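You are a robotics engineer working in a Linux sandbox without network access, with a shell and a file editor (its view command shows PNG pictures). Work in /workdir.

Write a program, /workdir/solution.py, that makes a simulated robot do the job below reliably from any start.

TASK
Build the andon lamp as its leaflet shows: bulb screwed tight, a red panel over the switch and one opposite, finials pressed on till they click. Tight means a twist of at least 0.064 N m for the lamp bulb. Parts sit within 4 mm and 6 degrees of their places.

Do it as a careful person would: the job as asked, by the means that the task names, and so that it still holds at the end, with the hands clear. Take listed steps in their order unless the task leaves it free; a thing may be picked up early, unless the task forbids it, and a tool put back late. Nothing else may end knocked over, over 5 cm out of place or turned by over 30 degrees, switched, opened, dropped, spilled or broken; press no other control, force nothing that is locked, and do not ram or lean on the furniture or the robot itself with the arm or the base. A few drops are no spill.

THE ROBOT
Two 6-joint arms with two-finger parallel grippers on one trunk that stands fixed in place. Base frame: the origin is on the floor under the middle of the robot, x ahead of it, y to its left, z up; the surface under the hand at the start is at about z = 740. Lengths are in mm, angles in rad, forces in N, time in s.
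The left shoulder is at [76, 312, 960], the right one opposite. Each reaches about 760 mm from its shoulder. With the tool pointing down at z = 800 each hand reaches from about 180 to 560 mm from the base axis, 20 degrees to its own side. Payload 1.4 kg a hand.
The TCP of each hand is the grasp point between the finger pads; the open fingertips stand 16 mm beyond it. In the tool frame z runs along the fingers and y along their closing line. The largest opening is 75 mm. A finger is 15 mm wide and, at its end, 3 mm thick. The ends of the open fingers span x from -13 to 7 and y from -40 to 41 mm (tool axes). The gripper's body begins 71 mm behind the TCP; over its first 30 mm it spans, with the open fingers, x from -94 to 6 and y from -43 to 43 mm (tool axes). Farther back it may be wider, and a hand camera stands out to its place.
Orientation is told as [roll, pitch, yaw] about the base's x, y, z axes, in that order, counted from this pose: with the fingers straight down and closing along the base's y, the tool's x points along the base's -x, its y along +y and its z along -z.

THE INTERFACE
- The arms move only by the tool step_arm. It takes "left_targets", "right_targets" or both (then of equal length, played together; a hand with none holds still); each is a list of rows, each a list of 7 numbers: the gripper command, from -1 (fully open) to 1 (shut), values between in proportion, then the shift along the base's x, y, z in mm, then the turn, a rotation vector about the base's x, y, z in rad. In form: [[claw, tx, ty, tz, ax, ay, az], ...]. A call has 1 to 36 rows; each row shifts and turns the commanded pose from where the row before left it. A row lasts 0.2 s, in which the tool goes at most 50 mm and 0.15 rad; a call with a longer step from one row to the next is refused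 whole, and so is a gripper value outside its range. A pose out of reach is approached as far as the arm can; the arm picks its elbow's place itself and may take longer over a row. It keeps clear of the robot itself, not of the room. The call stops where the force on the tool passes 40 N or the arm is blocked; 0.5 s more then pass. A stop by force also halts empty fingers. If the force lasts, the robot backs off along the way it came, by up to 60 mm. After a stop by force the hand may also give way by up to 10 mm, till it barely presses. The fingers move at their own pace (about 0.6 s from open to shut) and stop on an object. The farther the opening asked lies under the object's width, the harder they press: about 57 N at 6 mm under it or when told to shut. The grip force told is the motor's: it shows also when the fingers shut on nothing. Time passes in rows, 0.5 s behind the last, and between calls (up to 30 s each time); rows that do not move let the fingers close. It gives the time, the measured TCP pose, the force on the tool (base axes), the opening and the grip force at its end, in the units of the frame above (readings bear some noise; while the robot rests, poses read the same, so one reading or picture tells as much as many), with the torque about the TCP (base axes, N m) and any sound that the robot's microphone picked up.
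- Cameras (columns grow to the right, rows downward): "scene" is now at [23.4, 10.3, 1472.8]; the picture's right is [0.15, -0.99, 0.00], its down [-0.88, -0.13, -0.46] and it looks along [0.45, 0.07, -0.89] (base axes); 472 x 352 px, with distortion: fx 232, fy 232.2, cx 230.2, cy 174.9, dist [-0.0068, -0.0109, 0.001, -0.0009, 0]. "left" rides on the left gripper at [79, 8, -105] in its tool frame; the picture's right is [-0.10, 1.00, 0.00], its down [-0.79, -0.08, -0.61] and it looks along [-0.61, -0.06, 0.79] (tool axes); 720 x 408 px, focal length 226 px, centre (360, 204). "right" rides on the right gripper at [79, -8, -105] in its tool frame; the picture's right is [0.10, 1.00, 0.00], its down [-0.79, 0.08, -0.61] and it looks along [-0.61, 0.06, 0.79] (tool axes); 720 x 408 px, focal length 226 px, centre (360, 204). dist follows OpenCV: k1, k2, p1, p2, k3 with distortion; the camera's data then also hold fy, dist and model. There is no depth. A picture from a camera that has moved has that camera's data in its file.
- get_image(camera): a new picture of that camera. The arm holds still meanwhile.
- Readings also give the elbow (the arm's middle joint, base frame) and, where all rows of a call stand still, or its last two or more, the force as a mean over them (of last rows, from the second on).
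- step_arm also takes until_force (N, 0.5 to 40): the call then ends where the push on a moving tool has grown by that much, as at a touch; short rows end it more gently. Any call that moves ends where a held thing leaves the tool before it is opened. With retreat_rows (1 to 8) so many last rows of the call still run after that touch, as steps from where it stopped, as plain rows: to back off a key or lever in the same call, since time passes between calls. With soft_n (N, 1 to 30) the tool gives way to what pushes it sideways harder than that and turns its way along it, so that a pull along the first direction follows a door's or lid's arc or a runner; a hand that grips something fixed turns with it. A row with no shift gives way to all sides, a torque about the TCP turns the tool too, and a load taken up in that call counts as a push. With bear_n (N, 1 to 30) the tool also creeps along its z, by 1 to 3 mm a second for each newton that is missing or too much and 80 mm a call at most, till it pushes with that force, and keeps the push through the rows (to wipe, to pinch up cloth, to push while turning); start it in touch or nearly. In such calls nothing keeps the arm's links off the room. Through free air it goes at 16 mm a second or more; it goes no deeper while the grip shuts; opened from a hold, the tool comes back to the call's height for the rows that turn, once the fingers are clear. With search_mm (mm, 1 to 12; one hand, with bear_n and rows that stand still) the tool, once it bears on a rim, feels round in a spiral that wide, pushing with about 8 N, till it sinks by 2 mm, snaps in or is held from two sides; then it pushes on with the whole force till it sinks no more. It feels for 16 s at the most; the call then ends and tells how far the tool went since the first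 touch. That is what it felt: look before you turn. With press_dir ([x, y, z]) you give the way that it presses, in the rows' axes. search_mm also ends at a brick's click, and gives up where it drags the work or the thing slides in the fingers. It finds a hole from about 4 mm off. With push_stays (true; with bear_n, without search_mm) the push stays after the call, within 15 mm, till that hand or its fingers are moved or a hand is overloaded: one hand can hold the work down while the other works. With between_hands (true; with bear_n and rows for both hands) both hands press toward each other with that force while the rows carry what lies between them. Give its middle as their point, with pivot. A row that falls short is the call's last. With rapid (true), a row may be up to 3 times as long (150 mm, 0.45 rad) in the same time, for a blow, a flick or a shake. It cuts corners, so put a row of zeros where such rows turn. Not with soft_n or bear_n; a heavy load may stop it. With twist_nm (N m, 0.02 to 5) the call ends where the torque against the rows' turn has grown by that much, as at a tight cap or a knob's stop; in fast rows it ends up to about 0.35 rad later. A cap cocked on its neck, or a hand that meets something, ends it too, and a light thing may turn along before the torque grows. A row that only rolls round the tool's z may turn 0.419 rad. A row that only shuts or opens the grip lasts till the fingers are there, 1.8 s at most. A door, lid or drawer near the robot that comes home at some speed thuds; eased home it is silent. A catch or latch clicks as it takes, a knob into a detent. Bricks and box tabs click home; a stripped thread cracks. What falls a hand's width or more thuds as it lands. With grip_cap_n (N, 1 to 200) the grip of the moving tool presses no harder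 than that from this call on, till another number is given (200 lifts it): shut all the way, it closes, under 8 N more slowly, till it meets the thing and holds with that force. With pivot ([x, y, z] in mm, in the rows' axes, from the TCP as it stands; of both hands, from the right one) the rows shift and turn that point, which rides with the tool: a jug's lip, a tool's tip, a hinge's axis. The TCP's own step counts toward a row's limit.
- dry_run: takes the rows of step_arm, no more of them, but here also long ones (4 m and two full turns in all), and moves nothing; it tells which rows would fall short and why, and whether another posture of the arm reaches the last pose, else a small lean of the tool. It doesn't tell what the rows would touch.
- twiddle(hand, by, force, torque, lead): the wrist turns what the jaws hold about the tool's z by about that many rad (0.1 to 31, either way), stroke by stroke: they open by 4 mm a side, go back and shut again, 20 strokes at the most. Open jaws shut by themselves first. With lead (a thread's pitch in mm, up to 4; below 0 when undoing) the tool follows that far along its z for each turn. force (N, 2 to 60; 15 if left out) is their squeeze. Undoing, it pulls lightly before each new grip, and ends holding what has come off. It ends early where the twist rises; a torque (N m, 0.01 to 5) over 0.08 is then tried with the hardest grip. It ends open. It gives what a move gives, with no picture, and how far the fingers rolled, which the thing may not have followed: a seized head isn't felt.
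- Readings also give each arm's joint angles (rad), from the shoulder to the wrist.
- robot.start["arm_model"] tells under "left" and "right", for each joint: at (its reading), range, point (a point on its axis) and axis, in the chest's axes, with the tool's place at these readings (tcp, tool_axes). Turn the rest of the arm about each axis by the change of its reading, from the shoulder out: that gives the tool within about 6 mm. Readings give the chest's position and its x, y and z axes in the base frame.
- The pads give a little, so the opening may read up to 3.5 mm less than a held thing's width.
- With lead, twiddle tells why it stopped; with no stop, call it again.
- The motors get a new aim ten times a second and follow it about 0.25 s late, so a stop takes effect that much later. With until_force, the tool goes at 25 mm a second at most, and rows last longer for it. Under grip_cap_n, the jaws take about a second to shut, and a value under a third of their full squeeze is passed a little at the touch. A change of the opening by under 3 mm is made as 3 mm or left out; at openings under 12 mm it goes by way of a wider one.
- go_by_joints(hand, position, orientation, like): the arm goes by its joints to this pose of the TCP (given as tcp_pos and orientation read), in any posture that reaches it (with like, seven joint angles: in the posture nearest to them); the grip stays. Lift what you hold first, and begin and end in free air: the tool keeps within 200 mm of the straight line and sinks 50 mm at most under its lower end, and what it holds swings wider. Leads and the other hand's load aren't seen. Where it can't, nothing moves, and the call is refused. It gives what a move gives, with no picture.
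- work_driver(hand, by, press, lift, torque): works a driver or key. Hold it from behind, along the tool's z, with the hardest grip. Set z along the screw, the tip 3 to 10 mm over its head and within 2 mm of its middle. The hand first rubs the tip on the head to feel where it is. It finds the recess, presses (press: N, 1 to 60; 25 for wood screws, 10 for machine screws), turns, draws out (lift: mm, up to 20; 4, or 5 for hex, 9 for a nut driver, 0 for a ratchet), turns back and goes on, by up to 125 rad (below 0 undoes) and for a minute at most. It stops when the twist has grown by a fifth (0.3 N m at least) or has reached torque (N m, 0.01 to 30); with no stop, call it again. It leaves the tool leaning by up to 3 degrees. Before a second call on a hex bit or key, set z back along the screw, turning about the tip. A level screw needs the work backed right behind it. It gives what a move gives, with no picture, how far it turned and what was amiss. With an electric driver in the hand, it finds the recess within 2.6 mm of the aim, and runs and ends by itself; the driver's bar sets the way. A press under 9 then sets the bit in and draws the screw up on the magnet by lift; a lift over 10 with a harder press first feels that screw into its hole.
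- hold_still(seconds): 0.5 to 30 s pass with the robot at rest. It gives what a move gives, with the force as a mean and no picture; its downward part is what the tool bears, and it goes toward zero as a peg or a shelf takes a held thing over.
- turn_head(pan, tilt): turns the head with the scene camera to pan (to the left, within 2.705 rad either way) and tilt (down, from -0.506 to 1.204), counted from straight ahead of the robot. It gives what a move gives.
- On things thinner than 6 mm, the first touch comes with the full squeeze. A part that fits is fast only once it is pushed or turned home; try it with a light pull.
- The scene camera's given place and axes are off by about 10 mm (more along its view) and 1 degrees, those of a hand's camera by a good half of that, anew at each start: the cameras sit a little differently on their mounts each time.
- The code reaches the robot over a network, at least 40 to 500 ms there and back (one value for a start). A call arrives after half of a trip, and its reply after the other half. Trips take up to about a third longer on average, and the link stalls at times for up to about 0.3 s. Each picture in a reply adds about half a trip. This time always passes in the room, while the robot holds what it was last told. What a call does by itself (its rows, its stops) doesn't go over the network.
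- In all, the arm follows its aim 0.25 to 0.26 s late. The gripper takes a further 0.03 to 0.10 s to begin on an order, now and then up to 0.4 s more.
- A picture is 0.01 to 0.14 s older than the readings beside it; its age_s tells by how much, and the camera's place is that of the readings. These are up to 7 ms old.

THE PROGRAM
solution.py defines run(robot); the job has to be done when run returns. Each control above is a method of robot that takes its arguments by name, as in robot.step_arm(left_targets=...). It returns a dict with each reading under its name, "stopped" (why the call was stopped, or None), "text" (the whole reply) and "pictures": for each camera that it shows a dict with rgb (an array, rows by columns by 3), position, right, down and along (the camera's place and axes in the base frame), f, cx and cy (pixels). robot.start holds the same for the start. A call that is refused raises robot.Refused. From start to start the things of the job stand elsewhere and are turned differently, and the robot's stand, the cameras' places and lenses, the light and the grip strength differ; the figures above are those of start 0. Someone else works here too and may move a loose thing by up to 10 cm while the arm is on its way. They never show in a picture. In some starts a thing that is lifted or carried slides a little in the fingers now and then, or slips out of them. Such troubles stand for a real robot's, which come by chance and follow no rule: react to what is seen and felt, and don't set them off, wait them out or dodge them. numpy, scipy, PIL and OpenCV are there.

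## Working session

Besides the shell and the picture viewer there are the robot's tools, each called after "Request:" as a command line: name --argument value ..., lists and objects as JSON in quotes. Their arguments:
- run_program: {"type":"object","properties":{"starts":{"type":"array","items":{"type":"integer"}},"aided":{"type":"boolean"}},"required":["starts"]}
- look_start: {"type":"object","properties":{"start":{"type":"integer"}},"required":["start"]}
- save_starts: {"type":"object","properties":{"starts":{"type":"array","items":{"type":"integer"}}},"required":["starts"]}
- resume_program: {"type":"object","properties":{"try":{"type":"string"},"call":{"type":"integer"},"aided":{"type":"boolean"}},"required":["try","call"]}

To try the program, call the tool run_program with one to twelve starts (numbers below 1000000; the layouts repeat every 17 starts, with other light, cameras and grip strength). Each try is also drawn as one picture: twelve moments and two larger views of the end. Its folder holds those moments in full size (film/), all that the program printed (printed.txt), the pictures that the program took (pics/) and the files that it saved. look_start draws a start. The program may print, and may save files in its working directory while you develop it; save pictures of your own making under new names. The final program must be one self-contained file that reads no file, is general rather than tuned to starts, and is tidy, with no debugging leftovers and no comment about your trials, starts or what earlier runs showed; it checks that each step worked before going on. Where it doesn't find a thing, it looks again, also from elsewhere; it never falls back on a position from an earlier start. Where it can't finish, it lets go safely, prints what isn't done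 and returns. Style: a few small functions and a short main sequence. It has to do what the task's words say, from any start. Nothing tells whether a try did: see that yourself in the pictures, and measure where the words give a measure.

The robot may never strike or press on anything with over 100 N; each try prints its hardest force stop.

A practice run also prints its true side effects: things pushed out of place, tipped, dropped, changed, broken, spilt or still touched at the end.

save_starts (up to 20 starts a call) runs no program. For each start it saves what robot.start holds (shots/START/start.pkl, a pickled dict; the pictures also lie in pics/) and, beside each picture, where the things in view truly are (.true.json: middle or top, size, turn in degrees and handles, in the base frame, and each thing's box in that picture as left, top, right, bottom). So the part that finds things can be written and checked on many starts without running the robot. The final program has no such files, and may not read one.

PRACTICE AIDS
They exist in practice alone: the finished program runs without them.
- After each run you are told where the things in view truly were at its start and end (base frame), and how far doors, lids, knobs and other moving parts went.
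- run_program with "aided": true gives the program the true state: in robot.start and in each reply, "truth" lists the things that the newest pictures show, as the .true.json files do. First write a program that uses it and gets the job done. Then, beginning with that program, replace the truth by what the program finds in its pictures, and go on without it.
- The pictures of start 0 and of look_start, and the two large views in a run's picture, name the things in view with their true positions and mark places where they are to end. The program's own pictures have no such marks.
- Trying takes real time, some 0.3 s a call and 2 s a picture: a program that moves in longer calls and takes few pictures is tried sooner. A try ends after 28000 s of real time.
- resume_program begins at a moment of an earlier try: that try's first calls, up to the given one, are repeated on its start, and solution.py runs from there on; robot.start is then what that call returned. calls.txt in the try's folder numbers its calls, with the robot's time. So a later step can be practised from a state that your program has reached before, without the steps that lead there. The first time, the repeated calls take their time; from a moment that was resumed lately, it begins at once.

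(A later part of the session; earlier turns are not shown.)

```bash
cd /workdir && cat src/m_handle.py src/z_main.py
```

```text
# ---------------------------------------------------------------- taking and setting down

JUST_TAKEN = np.array([0.8, 0.3, 0.8, 0.01, 0.012, 0.01])
SLIPPED = np.array([1.2, 0.5, 4, 0.03, 0.15, 0.03])
LET_GO = np.array([3, 3, 5, 0.12, 0.12, 0.05])
HOME = np.array([0.4, 0.4, 0.5, 0.005, 0.005, 0.01])
ROCKING = np.array([[0, 68, 0], [-68, 0, 0], 0 * Z, X, Y, 0 * Z]) * 0.008
WOBBLY = ROCKING @ ROCKING.T + np.diag(STANDING ** 2) / 2


def nearest_alike(kind, T, other):
    return min(alike(kind, T), key=lambda same: norm(gap(same, other)[3:]))


def forget(bench, part, why):
    bench.things.remove(part)
    bench.last_seen[part.kind] = part.pose[:3, 3]
    raise Setback(why)


def inspect(bench, arm, part):
    """Corrects the pose of a part by a close picture; a part that is not there is forgotten."""
    if part.rest is None:
        part.cover = np.diag(np.square(STANDING if part.kind == "post" else IN_RACK))
        bench.look(arm, [part])
        print("  standing", round(part.share, 2), twist(part.pose))  #dbg
        return
    view = study(bench, bench.look(arm))
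    bench.things.remove(part)
    found = detect(bench, part.kind, [view], places_near(part.pose[:3, 3], 35), part)
    bench.things.append(part)
    if not found:
        forget(bench, part, f"the {part.kind} is not where it was")
    print("  seen", round(view.quality, 2), round(found.share, 2), round(found.merit, 2), found.rest, found.flat, mm(gap(part.pose, nearest_alike(part.kind, found.pose, part.pose))))  #dbg
    part.pose, part.rest = nearest_alike(part.kind, found.pose, part.pose), found.rest


def take(bench, part, move):
    """Picks a part up with the grasp of a move."""
    arm, hold, planned = move.arm, move.hold, part.pose
    arm.claw = claw_for(hold["width"] + SPARE)
    back = slid(-hold["approach"], Z)
    bench.travel(arm, arm.reachable(part.pose @ hold["tool"] @ back))
    inspect(bench, arm, part)
    change = gap(planned, part.pose)
    if norm(change[:3]) > 8 or norm(change[3:]) > 0.2:
        raise Setback(f"the {part.kind} lies otherwise than it seemed")
    tool = part.pose @ hold["tool"]
    if norm(gap(arm.tool, tool @ back)[:3]) > 2:
        arm.settle(tool @ back, tries=1)
    arm.settle(tool, tries=1)
    print("  at grasp", mm(gap(tool, arm.tool)), arm.force)  #dbg
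    if 1.5 < norm(gap(tool, arm.tool)[:3]) < 6:
        arm.settle(tool, tries=1)
    before = arm.tool
    arm.set_fingers(0, grip_cap_n=15 if part.kind == "bulb" else 200)
    print("  shut", arm.width, hold["width"], arm.reply[arm.name + "_gripper_force"], mm(gap(tool, before)), arm.force)  #dbg
    if not hold["width"] - 3.8 < arm.width < hold["width"] + 2.5:
        let_go(arm, hold["width"], hold["approach"])
        raise Setback(f"the fingers missed the {part.kind}")
    offset = (inv(arm.tool) @ tool)[:3, 3] * [1, 0, 1]
    part.pose, part.landmark = pose(offset) @ inv(hold["tool"]), False
    arm.held, arm.taken, arm.approach, arm.grip = part, part.pose, hold["approach"], arm.width
    arm.glide(raised(arm.tool, LIFT + 8))


def let_go(arm, width, approach):
    """Takes the strain off the hand, opens it and draws it back."""
    arm.play([(arm.aim + arm.q) / 2, arm.q])
    arm.set_fingers(width + SPARE)
    if arm.held:
        arm.held.pose, arm.held = arm.tool @ arm.held.pose, None
    arm.glide(arm.tool @ slid(-approach - 4, Z))


def check_grasp(bench, arm, view):
    """Finds where the held part sits in the fingers now."""
    part, tool = arm.held, arm.tool
    turn = block_diag(tool[:3, :3], tool[:3, :3])
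    firm, slipped = (fitted(part.kind, tool @ arm.taken, turn @ np.diag(spread ** 2) @ turn.T, [view], bench.bodies(), blurs)
                     for spread, blurs in ((JUST_TAKEN, (1.2,)), (SLIPPED, (6, 4, 2.5, 1.5))))
    print("  grasp", round(firm.share, 2), round(slipped.share, 2), round(firm.length), mm(gap(arm.taken, inv(tool) @ firm.pose)), mm(gap(arm.taken, inv(tool) @ slipped.pose)))  #dbg
    part.pose = inv(tool) @ firm.pose
    if slipped.share > max(firm.share + 0.1, 0.4):
        part.pose = arm.taken = inv(tool) @ slipped.pose


def line_up(bench, arm, seat, goal):
    """Brings the held part just over its seat, by the pictures; gives the pose in which it is seated."""
    part, posts = arm.held, [post.part for post in seat.posts]
    height = seat.entry + HOVER
    target = nearest_alike(part.kind, seat.pose, goal)
    bench.travel(arm, arm.reachable(pose(seat.aside()) @ raised(target, height) @ inv(part.pose)))
    for count in range(4):
        for post in posts:
            post.cover = WOBBLY
        view = bench.look(arm, posts)
        check_grasp(bench, arm, view)
        target = nearest_alike(part.kind, seat.pose, goal)
        miss = gap(arm.tool @ part.pose, raised(target, height))
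        print("  over", round(view.quality, 2), mm(miss), "lamp", mm(twist(bench.base.pose))[[0, 1, 5]], "seat", (seat.pose - bench.base.pose @ seat.local)[:2, 3], [round(float(p.share), 2) for p in posts], true(part.kind, (arm.tool @ part.pose)[:3, 3]))  #dbg
        if norm(miss[:2]) < 6 and norm(miss[2:] * [1, 150, 150, 150]) < 8:
            return target
        arm.settle(raised(target, height) @ inv(part.pose), tries=1)
    raise Setback(f"the {part.kind} does not come into line with its seat")


def height_over(arm, target):
    return (arm.tool @ arm.held.pose - target)[2, 3]


def foot_of(part, T):
    return apply(T, part.shape.points[:, 2].min() * Z)


def enter(arm, seat, target):
    """Feels the held part into the mouth of its seat; tells whether it went in."""
    mouth, none = raised(target, seat.entry), np.zeros(3)
    tool, foot = mouth @ inv(arm.held.pose), foot_of(arm.held, mouth)
    leads = np.array([(a, b, 0) for a, b in CORNERS]) * (seat.slopes > 0)
    axes = seat.base.pose[:3, :3].T
    leans = np.cross(Z, (leads * seat.slopes) @ axes)
    reach = arm.angles(np.array([pose(foot, lean) @ pose(-foot) @ tool for lean in leans]))[1]
    pick = (reach.clip(None, 0.08) + RANDOM.uniform(0, 0.04, 4)).argmax()
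    lead, lean = leads[pick] @ axes, leans[pick]
    back = -lead * (3.8 if seat.kind == "post" else 2 if seat.posts else 2.6)
    arm.settle(pose(foot + back + 6 * Z, lean) @ pose(-foot) @ tool, 1.5)
    print("  near", mm(gap(pose(foot + back + 6 * Z, lean) @ pose(-foot) @ tool, arm.tool)), lead)  #dbg
    steps = [(0, back + 6 * Z, lean, none), (5, back - Z, lean, none)]
    if lead.any() and not seat.posts:
        steps += [(3, back - Z, lean, -3 * Z), (10, lead - Z, lean, lead - 3 * Z), (6, -2 * Z, none, 0.5 * lead - 3 * Z),
                  (8, -4 * Z, none, -3 * Z)]
    else:
        steps += [(4, -back - Z, lean, none), (5, -back - 7 * Z, 0.3 * lean, none), (6, -9 * Z, none, none)]
    arm.feel(tool, foot, steps)
    print("  in", mm(gap(mouth, arm.tool @ arm.held.pose)), arm.force, arm.torque * 100)  #dbg
    return height_over(arm, mouth) < -3.5 - 2 * bool(seat.posts)


def slide_down(arm, target, drop):
    """Wiggles the held part down its seat till it is this high above it, or sinks no more."""
    tool, foot, none = target @ inv(arm.held.pose), foot_of(arm.held, target), np.zeros(3)
    sway = 1.5 * target[:3, 0] * ("panel" in arm.held.kind)
    push = 0.5
    while push < 6 and height_over(arm, target) > drop + 0.5:
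        before = height_over(arm, target)
        heights = np.linspace(before, max(before - 15 if before < 55 else 45, drop - 2), 5)
        rows = 2 + int(before - heights[-1]) // 16
        sides = np.array([0, 1, -1, 1, -1]) * (before < 55)
        arm.feel(tool, foot, [(rows * (k > 0), h * Z, none, s * sway - push * Z) for k, (h, s) in enumerate(zip(heights, sides))]
                 + [(4, heights[-1] * Z, none, -push * Z)])
        print("  down", mm(gap(target, arm.tool @ arm.held.pose)), push, arm.force, arm.torque * 100, said(arm.reply))  #dbg
        push += 2 * (height_over(arm, target) > heights[-1] + 3) + 3 * (height_over(arm, target) > before - 1)


def back_out(arm, seat, target):
    """Lifts the held part straight out of its seat."""
    height, none = height_over(arm, target), np.zeros(3)
    top = max(height, seat.entry + HOVER)
    arm.play([arm.q])
    arm.feel(raised(arm.tool, -height), foot_of(arm.held, target),
             [(0, height * Z, none, none), (6 + int(top - height) // 5, top * Z, none, none)])


def check_seat(bench, arm, seat, part):
    """Looks whether a part that was let go sits in its seat."""
    ought, left = nearest_alike(part.kind, seat.pose, part.pose), part.pose
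    part.pose, part.rest = ought, None
    view = bench.look(arm)
    ought, bodies = nearest_alike(part.kind, seat.pose, part.pose), bench.bodies([part])
    home = fitted(part.kind, ought, HOME, [view], bodies, (1.2,))
    amiss = fitted(part.kind, left, LET_GO, [view], bodies, (5, 3, 2, 1.2))
    print("  check", round(view.quality, 2), round(home.share, 2), round(home.length), mm(gap(ought, home.pose)), round(amiss.share, 2), round(amiss.length), mm(gap(ought, amiss.pose)), true(part.kind, ought[:3, 3]))  #dbg
    part.pose, part.seated, part.landmark, seat.part = ought, True, part.kind == "post", part


def press_home(arm, target):
    tool, foot, none = target @ inv(arm.held.pose), foot_of(arm.held, target), np.zeros(3)
    for push in range(6, 42, 4):
        height = height_over(arm, target)
        arm.feel(tool, foot, [(0, height * Z, none, -(push - 4) * Z), (5, height * Z, none, -push * Z)])
        print("  press", push, mm(gap(target, arm.tool @ arm.held.pose)), arm.force, arm.width, said(arm.reply))  #dbg
        if "click" in arm.reply["text"] or height_over(arm, target) < -3:
            return


def longest_stroke(bench, middle):
    """The arm that can turn farthest round the bulb, the pose at which it begins, and the angle."""
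    angles, strokes = np.linspace(0, -4 * np.pi, 145), []
    for arm, tilt in itertools.product(bench.arms, np.linspace(-0.9, 0.9, 9)):
        tools = pose(middle) @ spin(2, angles) @ spin(1, tilt) @ TOOL_DOWN @ slid(-8, Z)
        q, reach = arm.angles(np.stack([tools, tools @ slid(-45, Z)]))
        room = arm_clearance(arm, q[0], bench.obstacles(t for t in bench.things if t.kind == "bulb"), 32 + SPARE)
        good = (reach[0] > 0.06) & (room > 4) & np.r_[True, abs(np.diff(q[0], axis=0)).max(1) < 0.3]
        for first in np.flatnonzero(good[:72] & (reach[1, :72] > 0.02)):
            count = np.r_[good[first:first + 28], False].argmin()
            worth = -angles[count - 1] - abs(tilt) + 2 * reach[0, first:first + count].min().clip(None, 0.2)
            strokes.append((worth, arm, tools[first], -angles[count - 1]))
    if not strokes:
        raise Setback("no hand can turn the bulb")
    return max(strokes, key=lambda stroke: stroke[0])[1:]


def screw_bulb(bench, bulb):
    middle, none = apply(bulb.pose, 9 * Z), np.zeros(3)
    arm, tool, angle = longest_stroke(bench, middle)
    print("  stroke", arm.name, angle, tool[2, 2])  #dbg
    arm.claw = claw_for(32 + SPARE)
    bench.travel(arm, arm.reachable(tool @ slid(-45, Z)))
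    bench.look(arm)
    arm.glide(tool, shake=True)
    for stroke in range(14):
        arm.set_fingers(0, grip_cap_n=8)
        grip = arm.width, arm.reply[arm.name + "_gripper_force"], arm.torque[2]  #dbg
        rows = 4 + int(angle / 0.12)
        arm.feel(tool, middle, [(0, none, none, none), (2, none, none, -2 * Z), (rows, none, -angle * Z, -2 * Z)])
        print("  turned", grip, mm(gap(pose(middle, -angle * Z) @ pose(-middle) @ tool, arm.tool)), arm.width, arm.force, arm.torque * 100, said(arm.reply))  #dbg
        arm.play([arm.aim] * 3)  #dbg
        print("  still", arm.torque * 100, arm.reply.get(arm.name + "_mean force"))  #dbg
        arm.play([arm.q])
        arm.set_fingers(32 + SPARE)
        arm.feel(tool, middle, [(0, none, -angle * Z, none), (rows, none, none, none), (4, none, none, none)])
        bench.lamp_cover = bench.lamp_cover + np.diag(NUDGED ** 2)
        bench.look(arm)
        print("  bulb", mm(twist(bench.base.pose))[[0, 1, 5]], true("bulb", 0 * Z), true("holder", 0 * Z))  #dbg
        tool = pose(bench.base.pose[:3, 3] - middle * [1, 1, 0]) @ tool
        middle = bench.base.pose[:3, 3] + middle * Z
    arm.glide(tool @ slid(-45, Z))
    raise SystemExit  #dbg


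def put_in(bench, seat, move):
    """Sets the held part into its seat."""
    arm, part = move.arm, move.arm.held
    drop = (move.goal - seat.pose)[2, 3]
    target = line_up(bench, arm, seat, move.goal)
    bench.lamp_cover = bench.lamp_cover + np.diag(NUDGED ** 2)
    try:
        if enter(arm, seat, target) or seat.kind == "finial":
            press_home(arm, target) if seat.kind == "finial" else slide_down(arm, target, drop)
        if height_over(arm, target) > min(drop + 8 * (drop > 0 or seat.kind == "bulb") + 2.5, seat.entry - 3):
            raise Setback(f"the {part.kind} does not go in")
    except Setback:
        back_out(arm, seat, target)
        raise
    let_go(arm, move.hold["width"], move.hold["approach"])
    check_seat(bench, arm, seat, part)
    if seat.kind == "bulb":
        try:  #dbg
            screw_bulb(bench, part)
        except Setback as why:  #dbg
            print(why)  #dbg


def put_down(bench, move):
    """Sets the held part down on the board."""
    arm, part = move.arm, move.arm.held
    bench.travel(arm, arm.reachable(raised(move.goal, LIFT) @ inv(part.pose)))
    check_grasp(bench, arm, bench.look(arm))
    arm.glide(raised(move.goal, -2) @ inv(part.pose), shake=True)
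    let_go(arm, move.hold["width"], move.hold["approach"])
    part.pose, part.rest = move.goal, move.rest
    inspect(bench, arm, part)


def parts_for(bench, seat):
    """The parts that could go into a seat; where none is known, it is looked for."""
    for centre, radius, shots in ((bench.last_seen.get(seat.kind), 150, 1), (0 * X, 700, 3), (None, 0, 0)):
        parts = [t for t in bench.things if t.kind == seat.kind and not t.seated]
        if parts:
            return [arm.held for arm in bench.arms if arm.held] or parts
        if centre is not None:
            look_round(bench, [], centre, radius, shots, seat.kind)
    raise Setback(f"no {seat.kind} is in sight")


def next_move(bench, seat):
    """The part to move next, and how: into its seat, or else to a place from where that can be done."""
    offers = [(part, first_holds(bench, part)) for part in parts_for(bench, seat)]
    for plan in (seat.best_move, functools.partial(detour, onward=seat.onward_cost)):
        part, move = min(((part, plan(bench, part, options)) for part, options in offers), key=lambda pair: pair[1].cost)
        if move.cost < np.inf:
            return part, move
    raise Setback(f"no grasp reaches the {seat.kind}")


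def install(bench, seat):
    """Brings a part to its seat; tells whether that worked."""
    for _ in range(6):
        try:
            part, move = next_move(bench, seat)
            print(" ", move.arm.name, round(move.cost, 1), part.pose[:3, 3], "to", move.goal[:3, 3], np.degrees(np.arccos(-np.array([(T @ move.hold["tool"])[2, 2] for T in (part.pose, move.goal)]).clip(-1, 1))).round())  #dbg
            if not move.arm.held:
                take(bench, part, move)
            if move.rest is None:
                put_in(bench, seat, move)
                return True
            put_down(bench, move)
        except Setback as why:
            print("  setback:", why)  #dbg
            recover(bench)
    return False


def recover(bench):
    """Notes what the hands have lost."""
    for arm in bench.arms:
        part = arm.held
        if part and arm.width < arm.grip - 2.5:
            arm.held = None
            bench.things.remove(part)
            bench.last_seen[part.kind] = (arm.tool @ part.pose)[:3, 3]


def run(robot):
    bench = Bench(robot)
    seats = lamp_seats(bench.base)
    bench, seats = resume(bench, seats, survey)  #dbg
    for seat in seats:
        if seat.part:  #dbg
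            continue  #dbg
        checkpoint(bench, seats, seat)  #dbg
        if not install(bench, seat) and any(arm.held for arm in bench.arms):
            return
    for arm in bench.arms:
        bench.travel(arm, PARKED, shake=False)
```

```bash
cd /workdir && cat src/e_arm.py src/g_bench.py src/k_seats.py src/b_parts.py
```

```text
# ---------------------------------------------------------------- one arm

OPEN = 75.0
SHAKE = np.outer([20, -17, 14, -11, 8, -5, 2, 0], [0.6, 1.7, -1.2, 1.2, 1, 0.9]) / 1000
# Errors of an arm: its stand, joint zeros, sag per joint, tool offset, and play in the joints.
STAND, ZERO, SAG, TIP, PLAY = (slice(6 * i, 6 * i + 6) for i in range(5))
ERROR_SPREAD = np.r_[15, 15, 10, np.array([10, 10, 12, 5, 4, 3, 50, 45, 50, 1, 4, 4, 7, 4, 1]) / 1000,
                     0.6, 0.6, 0.6, np.array([3, 3, 3, 2.6, 1.1, 1, 1.5, 2, 1.6]) / 1000]
STIFFNESS = np.array([80, 80, 80, 10, 10, 10]) * 1000.0
USUAL_SAG, BACKLASH = np.array([[0, 8, 4, 10, 0, 0], [0, 0, 0, 1.8, 2.6, 0.8]]) / 1000


class Setback(Exception):
    """A step did not work out, and may be tried again."""


def gravity_loads(side, q):
    """Roughly how hard gravity turns each joint, on a scale of one."""
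    def height(angles):
        return apply_each(links(side, angles)[2], np.array([-40.0, 0, -110]))[..., 2]

    sinking = (height(q)[..., None] - height(q[..., None, :] + 1e-4 * np.eye(6))) / 1e-4
    return sinking / [400, 400, 250, 130, 60, 20]


def apply_each(T, points):
    return (T[..., :3, :3] @ points[..., None])[..., 0] + T[..., :3, 3]


def claw_for(width):
    return float(np.clip(1 - 2 * width / OPEN, -1, 1))


def paces(rows):
    """Shares of the way after each row of a move that starts and ends gently."""
    count = int(rows) + 3 if rows > 0.5 else 1
    pace = np.minimum(np.arange(1, count + 1), np.arange(count, 0, -1)).clip(0, 3)
    return np.cumsum(pace) / pace.sum()


class Arm:
    """Moves one arm, and keeps an estimate of how its true pose differs from its readings."""

    def __init__(self, robot, name):
        self.robot, self.name, self.side = robot, name, 1 if name == "left" else -1
        self.stand = np.eye(4)
        self.errors, self.cover = np.zeros(30), np.diag(ERROR_SPREAD ** 2)
        right, along = (unit(np.array([a, b * self.side, c])) * s for a, b, c, s in
                        ((-0.098, 0.995, 0, self.side), (-0.609, -0.06, 0.791, 1)))
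        self.mount = frame(right, np.cross(along, right), along, [79, 8 * self.side, -104.5])
        self.fingers = [Shape(finger_solids(s, s == self.side)) for s in (1, -1)]
        self.palm = Shape(palm_solids(self.side))
        self.held, self.claw = None, -1.0
        self.read(robot.start)
        self.aim = self.seen_at = self.q

    def read(self, reply):
        tool = pose(reply[self.name + "_tcp_pos"],
                    Rotation.from_euler("xyz", reply[self.name + "_orientation"]).as_rotvec())
        self.q = joint_angles(self.side, tool @ TOOL_DOWN)
        self.width, self.reply = reply[self.name + "_grip_width"], reply
        self.force, self.torque = (np.array(reply[self.name + key]) for key in ("_ft_force", "_torque"))

    def slack(self, q, errors):
        load = gravity_loads(self.side, q)
        return errors[ZERO] + errors[PLAY] + (USUAL_SAG + errors[SAG]) * load + BACKLASH * np.tanh(8 * load)

    def frames(self, q, errors=None):
        """True poses of forearm, wrist and tool in the world, at readings q."""
        e = self.errors if errors is None else errors
        forearm, wrist, tool = links(self.side, q + self.slack(q, e))
        return pose(*e[STAND].reshape(2, 3)) @ self.stand @ np.stack(
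            [forearm, wrist, tool @ pose(*e[TIP].reshape(2, 3))], -3)

    @property
    def tool(self):
        return self.frames(self.q)[2]

    def angles(self, T):
        """Readings that put the tool at the poses T, and how far inside the reach they are."""
        stand, tip = (pose(*self.errors[part].reshape(2, 3)) for part in (STAND, TIP))
        true = joint_angles(self.side, inv(stand @ self.stand) @ T @ inv(tip))
        q = true - self.slack(true - self.slack(true, self.errors), self.errors)
        missed = norm(self.frames(q)[..., 2, :3, 3] - T[..., :3, 3], axis=-1)
        return q, np.where(missed < 0.3, reach_left(q), -1)

    def rough_reach(self, T):
        q = joint_angles(self.side, inv(self.stand) @ T)
        return np.where(q[..., 2] > FOREARM_BEND + 1e-3, reach_left(q), -1)

    def doubt(self):
        """Covariance of the tool's pose, and the gain that turns a correction of it into errors."""
        kept = np.ones(30)
        kept[PLAY] = np.exp(-abs(self.q - self.seen_at).max() / 0.4 - 0.02)
        self.errors, self.seen_at = self.errors * kept, self.q
        self.cover = self.cover * np.outer(kept, kept) + np.diag((1 - kept ** 2) * ERROR_SPREAD ** 2)
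        H = slopes(lambda step: self.frames(self.q, self.errors + step)[2], 30)
        spread = H @ self.cover @ H.T
        return spread, self.cover @ H.T @ inv(spread)

    def learn(self, correction, narrowing, gain):
        self.errors = self.errors + gain @ correction
        self.cover = self.cover - gain @ narrowing @ gain.T

    def hand(self, width=None):
        """The gripper's bodies in the tool's frame."""
        half = (self.width if width is None else width) / 2
        return [(self.fingers[0], pose(half * Y)), (self.fingers[1], pose(-half * Y)),
                (self.palm, np.eye(4)), (MOTOR, np.eye(4))]

    def picture(self):
        return View(self.robot.get_image(camera=self.name)["pictures"][self.name])

    def steps(self, path):
        tools = links(self.side, np.array(path))[2]
        return np.array([gap(a, b) for a, b in zip(tools, tools[1:])])

    def play(self, path, **options):
        """Sends joint angles as rows."""
        steps, stops = self.steps([self.aim, *path]), [self.aim, *path]
        counts = np.maximum(norm(steps[:, :3], axis=1) / 48, norm(steps[:, 3:], axis=1) / 0.14).astype(int) + 1
        path = [q for a, b, n in zip(stops, stops[1:], counts) for q in np.linspace(a, b, n + 1)[1:]]
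        for first in range(0, len(path), 36):
            part = np.array(path[first:first + 36])
            rows = [[self.claw, *map(float, step)] for step in self.steps(np.r_[[self.aim], part])]
            self.read(self.robot.step_arm(**{self.name + "_targets": rows}, **options))
            self.aim = part[-1]
            if self.reply["stopped"] or abs(self.q - self.aim)[:3].max() > 0.3:
                self.aim = self.q
                raise Setback(f"the {self.name} arm was stopped: {self.reply['stopped'] or 'it fell short'}")

    def eased(self, start, end, speed):
        """Joint angles for each row of a smooth move at about this many mm a second."""
        steps = self.steps(np.linspace(start, end, 11))
        rows = 10 * max(norm(steps[:, :3], axis=1).max() / min(0.2 * speed, 45),
                        norm(steps[:, 3:], axis=1).max() / min(0.001 * speed, 0.135))
        return list(start + np.outer(paces(rows), end - start))

    def move(self, stops, shake=True):
        """Moves through joint angles in free air; a fading shake at the end frees the joints of their friction."""
        path = [q for a, b in zip([self.aim] + list(stops), stops) for q in self.eased(a, b, 200)]
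        self.play(path + list(path[-1] + SHAKE) * shake)
        if shake:
            self.aim = self.q

    def reachable(self, T, margin=-0.04):
        q, reach = self.angles(T)
        if np.min(reach) < margin:
            raise Setback(f"out of the {self.name} arm's reach")
        return q

    def glide(self, T, shake=False, speed=80):
        """Moves the tool's aim straight to a pose."""
        start = self.frames(self.aim)[2]
        step = gap(start, T)
        shares = paces(5 * norm(step * [1, 1, 1, 150, 150, 150]) / speed)
        path = list(self.reachable(np.array([nudged(start, share * step) for share in shares])))
        self.play(path + list(path[-1] + SHAKE) if shake else path)

    def settle(self, T, tolerance=1.0, tries=2):
        """Brings the tool straight to a pose in free air, as exactly as it can."""
        for _ in range(tries):
            self.glide(T, shake=True)
            self.aim, miss = self.q, gap(self.tool, T)
            if norm(miss[:3] * [1, 1, 0.5]) < tolerance:
                break

    def feel(self, T, point, steps, **options):
        """Works the tool through small steps about the pose T, with the joints trembling against their friction.

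        Each step tells its number of rows, and the shift, the turn about the point and the push at the point
        that are reached by then.  The aim leads the soft joints by as much as they give under that push.
        """
        ends = np.cumsum([step[0] for step in steps])
        rows = np.arange(1, ends[-1] + 1)
        values = np.array([np.interp(rows, ends, column) for column in np.array([np.r_[s[1:]] for s in steps]).T]).T
        q = self.reachable(np.array([pose(point + v[:3], v[3:6]) @ pose(-point) @ T for v in values]), -0.12)
        moved = apply_each(self.frames(q[:, None] + 1e-4 * np.eye(7, 6, -1))[:, :, 2], apply(inv(T), point))
        give = np.einsum("njk,nk->nj", moved[:, 1:] - moved[:, :1], values[:, 6:]) / 1e-4 / STIFFNESS
        tremble = np.outer((-1) ** rows * np.minimum(1, (ends[-1] - rows) / 4), 0.7 * SHAKE[0])
        self.play(q + give + tremble, **options)

    def set_fingers(self, width, **options):
        self.claw = claw_for(width)
        self.play([self.aim], **options)


# ---------------------------------------------------------------- the bench and what is on it

PARKED = np.array([-0.72, -0.05, 1.55, 1.4, 1.57, -0.3])
FLOOR = Obstacles([(SHAPES[kind], np.eye(4)) for kind in ("table", "board")])
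FIXED = np.zeros(6)
IN_RACK = np.array([0.8, 1.5, 0.3, 0.004, 0.02, 0.01])
NUDGED = np.array([2.0, 2.0, 0.015])
STANDING = np.array([0.5, 0.5, 0.3, 0.004, 0.004, 0.02])


class Thing:
    """Something on the bench.  While it is held, pose and cover are in the tool's frame."""

    def __init__(self, kind, T, spread=FIXED, landmark=False):
        self.kind, self.shape, self.pose = kind, SHAPES[kind], T
        self.cover, self.landmark, self.seated = np.diag(np.square(spread)), landmark, False
        self.rest = None


def kit():
    """The things whose places on the board are given."""
    things = [Thing("table", np.eye(4)), Thing("bin", np.eye(4))]
    things += [Thing(kind, np.eye(4), landmark=True) for kind in ("board", "stands", "base")]
    things += [Thing("post", pose([*stand, 88]), STANDING, True) for stand in STANDS]
    return things + [Thing(kind, pose([*rack, 62], np.pi / 2 * Z), IN_RACK)
                     for kind, rack in zip(2 * ["red panel", "cream panel"], RACKS)]


class Bench:
    """The robot's picture of the bench, kept up to date with its cameras."""

    def __init__(self, robot):
        self.robot, self.things = robot, kit()
        self.arms = [Arm(robot, "left"), Arm(robot, "right")]
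        self.head_error, self.last_seen = np.eye(4), {}
        self.base = next(thing for thing in self.things if thing.kind == "base")
        self.base.seated, self.lamp_cover = True, np.diag(NUDGED ** 2) / 25

    def other(self, arm):
        return self.arms[arm is self.arms[0]]

    def loose(self):
        return [t for t in self.things if t.rest is not None and t not in (arm.held for arm in self.arms)]

    def bodies(self, without=()):
        """Shapes and poses of the things that no hand holds."""
        left_out = [*without, *(arm.held for arm in self.arms)]
        return [(thing.shape, thing.pose) for thing in self.things if thing not in left_out]

    def arm_bodies(self, arm):
        forearm, wrist, tool = arm.frames(arm.q)
        hand = arm.hand() + [(BRACKET, np.eye(4))]
        return [(shape, tool @ T) for shape, T in hand] + list(zip(LIMBS, (forearm, wrist)))

    def obstacles(self, without=()):
        """What stands on the table and the board."""
        return Obstacles(self.bodies([*without, *(t for t in self.things if t.kind in ("table", "board"))]))

    def travel(self, arm, goal, shake=True):
        """Takes an arm to joint angles on a free way, once the other arm is parked."""
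        other = self.other(arm)
        if abs(other.q - PARKED).max() > 0.1 and goal is not PARKED:
            self.travel(other, PARKED, shake=False)
        obstacles, load = Obstacles(self.bodies() + self.arm_bodies(other)), arm.held and (arm.held.shape, arm.held.pose)
        width = max(arm.width, OPEN * (1 - arm.claw) / 2)
        arm.move(route(arm.aim, goal, lambda q: arm_clearance(arm, q, obstacles, width, load)), shake)

    def look(self, arm, free=(), view=None):
        """Takes a picture, and corrects the poses of the arm, the lamp and the free things by it."""
        view = view or arm.picture()
        spread, gain = arm.doubt()
        tool, eye = arm.tool, inv(arm.mount)
        held = [a.held for a in self.arms]
        marks = [t for t in self.things if t.kind not in ("table", "bin") and t not in [*free, *held]]
        view.pose = tool @ arm.mount

        def model(x):
            world = eye @ inv(nudged(tool, x[:6]))
            lamp = world @ self.lamp_slide(x[6:9])
            poses = [nudged(t.pose, step) for t, step in zip(free, x[9:].reshape(-1, 6))] + [t.pose for t in marks]
            return [[(t.shape, (lamp if t.seated else world) @ T) for t, T in zip([*free, *marks], poses)]]

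        rest = self.bodies([*free, *marks]) + self.arm_bodies(self.other(arm))
        hand = arm.hand() + ([(arm.held.shape, arm.held.pose)] if arm.held else [])
        others = [(shape, inv(view.pose) @ T) for shape, T in rest] + [(shape, eye @ T) for shape, T in hand]
        prior = block_diag(spread, self.lamp_cover, *(t.cover + 1e-8 * np.eye(6) for t in free))
        faith = [1] * len(free) + [1 if t.landmark else 0.01 for t in marks]
        lost, view.quality = np.trace(spread[3:, 3:]) > 0.02 ** 2, -1
        for attempt in range(10 if lost else 1):
            trial = Fit([view], model, [others], prior, faith=faith)
            trial.y[:6] = RANDOM.normal(0, 1, 6) * (attempt > 0)
            found, size = trial.align().support()
            quality = found @ (size * faith) / (size @ faith + 50)
            if quality > view.quality:
                fit, share, length, view.quality = trial, found, size, quality
            if quality > 0.6:
                break
        view.placed = bool(view.quality > (0.5 if lost else 0.25))
        for k, thing in enumerate(free):
            own = slice(6 * k + 9, 6 * k + 15)
            thing.pose, thing.cover = nudged(thing.pose, fit.x[own]), fit.covariance[own, own]
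            thing.share, thing.length = share[k], length[k]
        if view.placed:
            arm.learn(fit.x[:6], spread - fit.covariance[:6, :6], gain)
            self.move_lamp(self.lamp_slide(fit.x[6:9]))
            self.lamp_cover = fit.covariance[6:9, 6:9] + np.diag(NUDGED ** 2) / 400
        view.pose = arm.tool @ arm.mount
        view.others = view.sees([body for a in self.arms for body in self.arm_bodies(a)])
        return view

    def lamp_slide(self, step):
        """The motion of the lamp when it slides and turns on the board."""
        return self.base.pose @ pose([*step[:2], 0], step[2] * Z) @ inv(self.base.pose)

    def move_lamp(self, motion):
        for thing in self.things:
            if thing.seated:
                thing.pose = motion @ thing.pose

    def head_view(self):
        view = View(self.robot.get_image(camera="scene")["pictures"]["scene"])
        view.pose = self.head_error @ self.arms[0].stand @ view.told
        view.others = view.sees([body for arm in self.arms for body in self.arm_bodies(arm)])
        return view

    def find_board(self, view):
        """Sets the world frame from a picture of the head camera."""
        bodies = [(t.shape, t.pose) for t in self.things if t.kind != "table"]
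        for _ in range(12):
            guess = pose([RANDOM.normal(465, 25), RANDOM.uniform(-100, 200), 751])
            view.pose = inv(guess) @ view.told

            def model(x):
                return [[(shape, inv(view.pose) @ pose(x[:3], x[3:]) @ T) for shape, T in bodies]]

            fit = Fit([view], model, [[(SHAPES["table"], inv(view.pose))]], [45, 70, 12, 0.015, 0.015, 0.04])
            share, _ = fit.search((8, 5, 3, 2, 1.2), 1200).refine().support()
            if share[3] > 0.5 and share.mean() > 0.4:
                world = guess @ pose(fit.x[:3], fit.x[3:])
                scale = (view.told[2, 3] - 751) / (view.told[2, 3] - world[2, 3])
                level = pose(view.told[:3, 3] + scale * (world - view.told)[:3, 3], twist(world)[5] * Z)
                self.head_error = inv(world) @ level
                for arm in self.arms:
                    arm.stand = inv(level)
                view.pose = inv(world) @ view.told
                return True
        return False

    def find_leaflet(self, view):
        others = [(shape, inv(view.pose) @ T) for shape, T in self.bodies()]
        best = 0, pose([150, 40, TABLE_TOP])
        for y in (-60, 10, 80, 150):
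            def at(x):
                return pose([200 + x[0], y + x[1], TABLE_TOP], x[2] * Z)

            fit = Fit([view], lambda x: [[(SHAPES["leaflet"], inv(view.pose) @ at(x))]], [others], [30, 40, 0.08])
            share = fit.search((6, 3, 1.5)).refine().support()[0][0]
            if share > max(best[0], 0.4):
                best = share, at(fit.x)
        self.things.append(Thing("leaflet", best[1]))


def calibrate_mount(arm, views, widths):
    """Finds where the camera sits on the hand from the gripper's outline in its own pictures."""
    def model(x):
        return [[(shape, inv(nudged(arm.mount, x)) @ T) for shape, T in arm.hand(w)[:3]] for w in widths]

    others = [[(MOTOR, inv(arm.mount))]] * len(views)
    fits = [Fit(views, model, others, [5, 5, 5, 0.008, 0.008, 0.008]).search((8, 5, 3, 2)).refine((4, 3, 2, 1.5))
            for _ in range(3)]
    best = max(fits, key=lambda fit: fit.support()[0].mean())
    arm.mount = nudged(arm.mount, best.x)


def viewpoints(bench, arm, targets, distance, lowest):
    """Reachable, roomy joint angles from which the hand camera looks at one of the targets."""
    n = 3000
    turns = spin(2, RANDOM.uniform(-np.pi, np.pi, n)) @ spin(1, RANDOM.normal(0, 0.4, n))
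    tools = turns @ spin(0, RANDOM.normal(0, 0.3, n)) @ TOOL_DOWN
    spot = arm.mount[:3, 3] + np.outer(RANDOM.uniform(*distance, n), [-0.25, 0, 0.97])
    tools[:, :3, 3] = targets[RANDOM.integers(len(targets), size=n)] - apply_each(tools, spot)
    q, reach = arm.angles(tools)
    q = q[(reach > 0.08) & (tools[:, 2, 3] > lowest)][:150]
    return q[arm_clearance(arm, q, bench.obstacles(), OPEN) >= ROOMY]


# ---------------------------------------------------------------- the lamp as the leaflet shows it

POST_FOOT, POST_TOP = BASE_TOP - 20.4, BASE_TOP + 124.1


class Seat:
    """Where a part belongs on the base.

    The part begins to go in at the height entry above that place, and is let go at one of the drops.
    A part with no lead-in goes in corner first: slopes tell how it leans for that, along x and y.
    """

    def __init__(self, base, kind, place, entry, across=False, drops=(0,), posts=(), slopes=(0, 0)):
        self.base, self.kind, self.entry, self.drops, self.posts = base, kind, entry, drops, posts
        self.local, self.slopes, self.part = pose(place, across * np.pi / 2 * Z), np.array([*slopes, 0]), None

    @property
    def pose(self):
        """The seat follows the base, and the posts that it rests on."""
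        T = self.base.pose @ self.local
        if not self.posts:
            return T
        tops = np.array([apply(seat.part.pose, 70 * Z) for seat in self.posts])
        ought = np.array([apply(seat.pose, 70 * Z) for seat in self.posts])
        span, usual = tops[-1] - tops[0], ought[-1] - ought[0]
        return nudged(T, np.r_[(tops - ought).mean(0)[:2], 0, 0, 0, np.cross(usual, span)[2] / 110 ** 2])

    def aside(self):
        """A panel waits a little inward of its seat, clear of the pins."""
        return -14 * unit((self.pose - self.base.pose)[:3, 3] * [1, 1, 0]) * ("panel" in self.kind)

    def onward_cost(self, bench, part, at):
        return self.best_move(bench, part, first_holds(bench, part, at)).cost

    def best_move(self, bench, part, options):
        return cheapest(best_move(bench, part, options, alike(self.kind, raised(self.pose, drop)),
                                  self.entry + HOVER - drop, 3 * rank) for rank, drop in enumerate(self.drops))


def lamp_seats(base):
    """All seats in the order of the leaflet."""
    seat = functools.partial(Seat, base)
    posts = {(a, b): seat("post", (55 * a, 55 * b, POST_FOOT + 88), 20.4, slopes=(0.07, 0.07)) for a, b in CORNERS}
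    seats = [seat("battery", (0, 0, POCKET_FLOOR + 8.1), 16.5, True, (7, 10), slopes=(0.045, 0.03)),
             seat("holder", (0, 0, RECESS_FLOOR + 15.5), 5.6, slopes=(0.028, 0.028)),
             seat("bulb", (0, 0, RECESS_FLOOR + 31 + 18), 14), *posts.values()]

    def sides(kind, height, entry, across, drop):
        way = np.array([across, not across])
        return [seat(kind, (*(55 * s * way), height), entry, across, (0, drop),
                     [posts[(s, t) if across else (t, s)] for t in (1, -1)], 0.07 * ~way * ("panel" in kind))
                for s in (1, -1)]

    seats += sides("red panel", BASE_TOP + 62, 124.1, True, 20) + sides("cream panel", BASE_TOP + 62, 124.1, False, 20)
    seats += sides("plain rail", POST_TOP + 5.5, 31.5, False, 18) + sides("lipped rail", POST_TOP + 11, 20.5, True, 13)
    return seats + [seat("finial", (55 * a, 55 * b, POST_TOP + 22 + 9.1), 9.5, posts=[post])
                    for (a, b), post in posts.items()]


# ---------------------------------------------------------------- the kit and the gripper

CORNERS = list(itertools.product((1, -1), repeat=2))
BASE_TOP, RECESS_FLOOR, POCKET_FLOOR, TABLE_TOP = 35.3, 29.7, 13.2, -11.0
FELT = (-206.0, 124.8), (-445.5, 445.5)
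STANDS = [(75, -170 - 60 * k) for k in range(4)]
RACKS = [(-157 + 70 * k, 170) for k in range(4)]
RING = (-19.6, -350.2)


def rim(material, outer, inner, z):
    """A square frame round a rectangular hole."""
    solids = []
    for s in (1, -1):
        solids += box(material, sorted((s * inner[0] / 2, s * outer / 2)), outer, z)
        solids += box(material, inner[0], sorted((s * inner[1] / 2, s * outer / 2)), z)
    return solids


def base_solids():
    solids = rim("dark", 142.5, (57, 57), (0, BASE_TOP)) + rim("post", 57, (30.6, 46.4), (0, RECESS_FLOOR))
    solids += box("post", 30.6, 46.4, (0, POCKET_FLOOR)) + box("brass", (-71.8, -71.25), 44, (7, 26))
    for a, b in CORNERS:
        solids += placed(box("hole", 11.9, 11.9, (-1, 0.02)), pose([55 * a, 55 * b, BASE_TOP]))
    return solids


def stand_solids():
    solids = []
    for stand in STANDS:
        solids += placed(box("light", 21.2, 21.2, (0, 18.6)), pose([*stand, 0]))
    for (x, y), (a, b) in itertools.product(RACKS, CORNERS):
        solids += placed(box("light", 5.0, 11.6, (0, 19.3)), pose([x + 4.6 * a, y + 38 * b, 0]))
    return solids + lathe("light", [(30.4, 0), (30.4, 14)], RING) + lathe("post", [(17, 13), (17, 14.02)], RING)


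def post_solids():
    solids = box("post", 11, 11, (-88, -67.6)) + box("groove", 9.6, 9.6, (-67.6, 56.5))
    for a, b in CORNERS:
        solids += placed(box("post", 6.7, 6.7, (-67.6, 56.5)), pose([5.9 * a, 5.9 * b, 0]))
    return solids + lathe("light", [(7, 56.5), (7, 88)])


def rail_solids(material, low):
    holes = [lathe("hole", [(8.1, low - 0.02), (8.1, low + 11.02)], (x, 0))[0] for x in (55, -55)]
    return box(material, 156, 18.2, (low, low + 11)) + holes


def finger_solids(side, carriage):
    """A finger with its pad in the plane y = 0, on the side of y with the given sign."""
    bend = [(5.4, 0, -10), (5.4, 7.7, -10), (-28.5, 7.7, -10), (-28.5, 0.7, -10)]
    tip = [(5.7, 0, 16), (5.7, 2.7, 16), (-6.4, 2.7, 16), (-6.4, 0, 16)]
    root = [(9, 4, -62.1), (9, 22.7, -62.1), (-60, 23.2, -62.1), (-78.2, 4.8, -62.1), (5.5, 23.3, -46.9)]
    solids = [("black", np.array(bend + tip, float)), ("black", np.array(bend + root, float))]
    if carriage:
        solids += box("black", (-62.4, 5.6), (4, 23.8), (-66.7, -62.1))
        solids += box("black", (-12, 5.6), (-34.8, 4), (-66.7, -62.1))
        solids += box("black", (-12, 3.6), (-34.8, -5), (-74, -66.7))
    return placed(solids, np.diag([1, side, 1, 1]))


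def palm_solids(side):
    outline = [(-8, -38.1), (-8, 42.7), (-46, -38.2), (-46, 38), (-80, -36), (-80, 36)]
    plate = np.array([(x, y, z) for x, y in outline for z in (-84, -78.5)])
    solids = box("black", (-22, -1.7), (-37, 43.6), (-78.5, -70.8)) + [("black", plate)]
    return placed(solids, np.diag([1, side, 1, 1]))


MOTOR = Shape(lathe("black", [(62, -190), (62, -85)], (-44, 0)))
BRACKET = Shape(box("black", (-15, 70), 40, (-140, -105)) + box("black", (62, 104), 56, (-138, -93)))
SHAPES = {
    "table": Shape(box("table", (-300, 400), 1500, (-60, TABLE_TOP))),
    "board": Shape(box("felt", *FELT, (-1, 0)) + box("light", (-209.4, 128.2), 897.8, (TABLE_TOP, -2))),
    "stands": Shape(stand_solids()),
    "base": Shape(base_solids()),
    "bin": Shape(box("brass", (154, 390), (-581, -274), (TABLE_TOP, 70))),
    "leaflet": Shape(placed(box("white", 2, 422.5, (0, 304.5)), pose(turn=0.51 * Y))),
    "battery": Shape(box("green", 45.2, 29.6, 16.2)),
    "holder": Shape(box("white", 55.6, 55.6, (-15.0, -7.2)) + lathe("white", [(26, -7.2), (26, 14.8)])
                    + lathe("post", [(16.6, 14), (16.6, 14.82)])),
    "bulb": Shape(lathe("steel", [(14.4, -32), (14.4, -13.5)])
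                  + lathe("glass", [(14, -13.5), (32, 1.2), (32, 19.8), (16, 32)])),
    "post": Shape(post_solids()),
    "red panel": Shape(box("light", 99, 4, 124) + box("red", 83, 4.04, 108)),
    "cream panel": Shape(box("light", 99, 4, 124) + box("cream", 83, 4.04, 108)),
    "plain rail": Shape(rail_solids("dark", -5.5)),
    "lipped rail": Shape(rail_solids("light", 0) + box("light", 89, 18.2, (-11, 0))),
    "finial": Shape(lathe("brass", [(15.6, -9.1), (15.6, 1.8), (14, 4.8), (9.6, 7.7), (1, 9.6)])),
}
```

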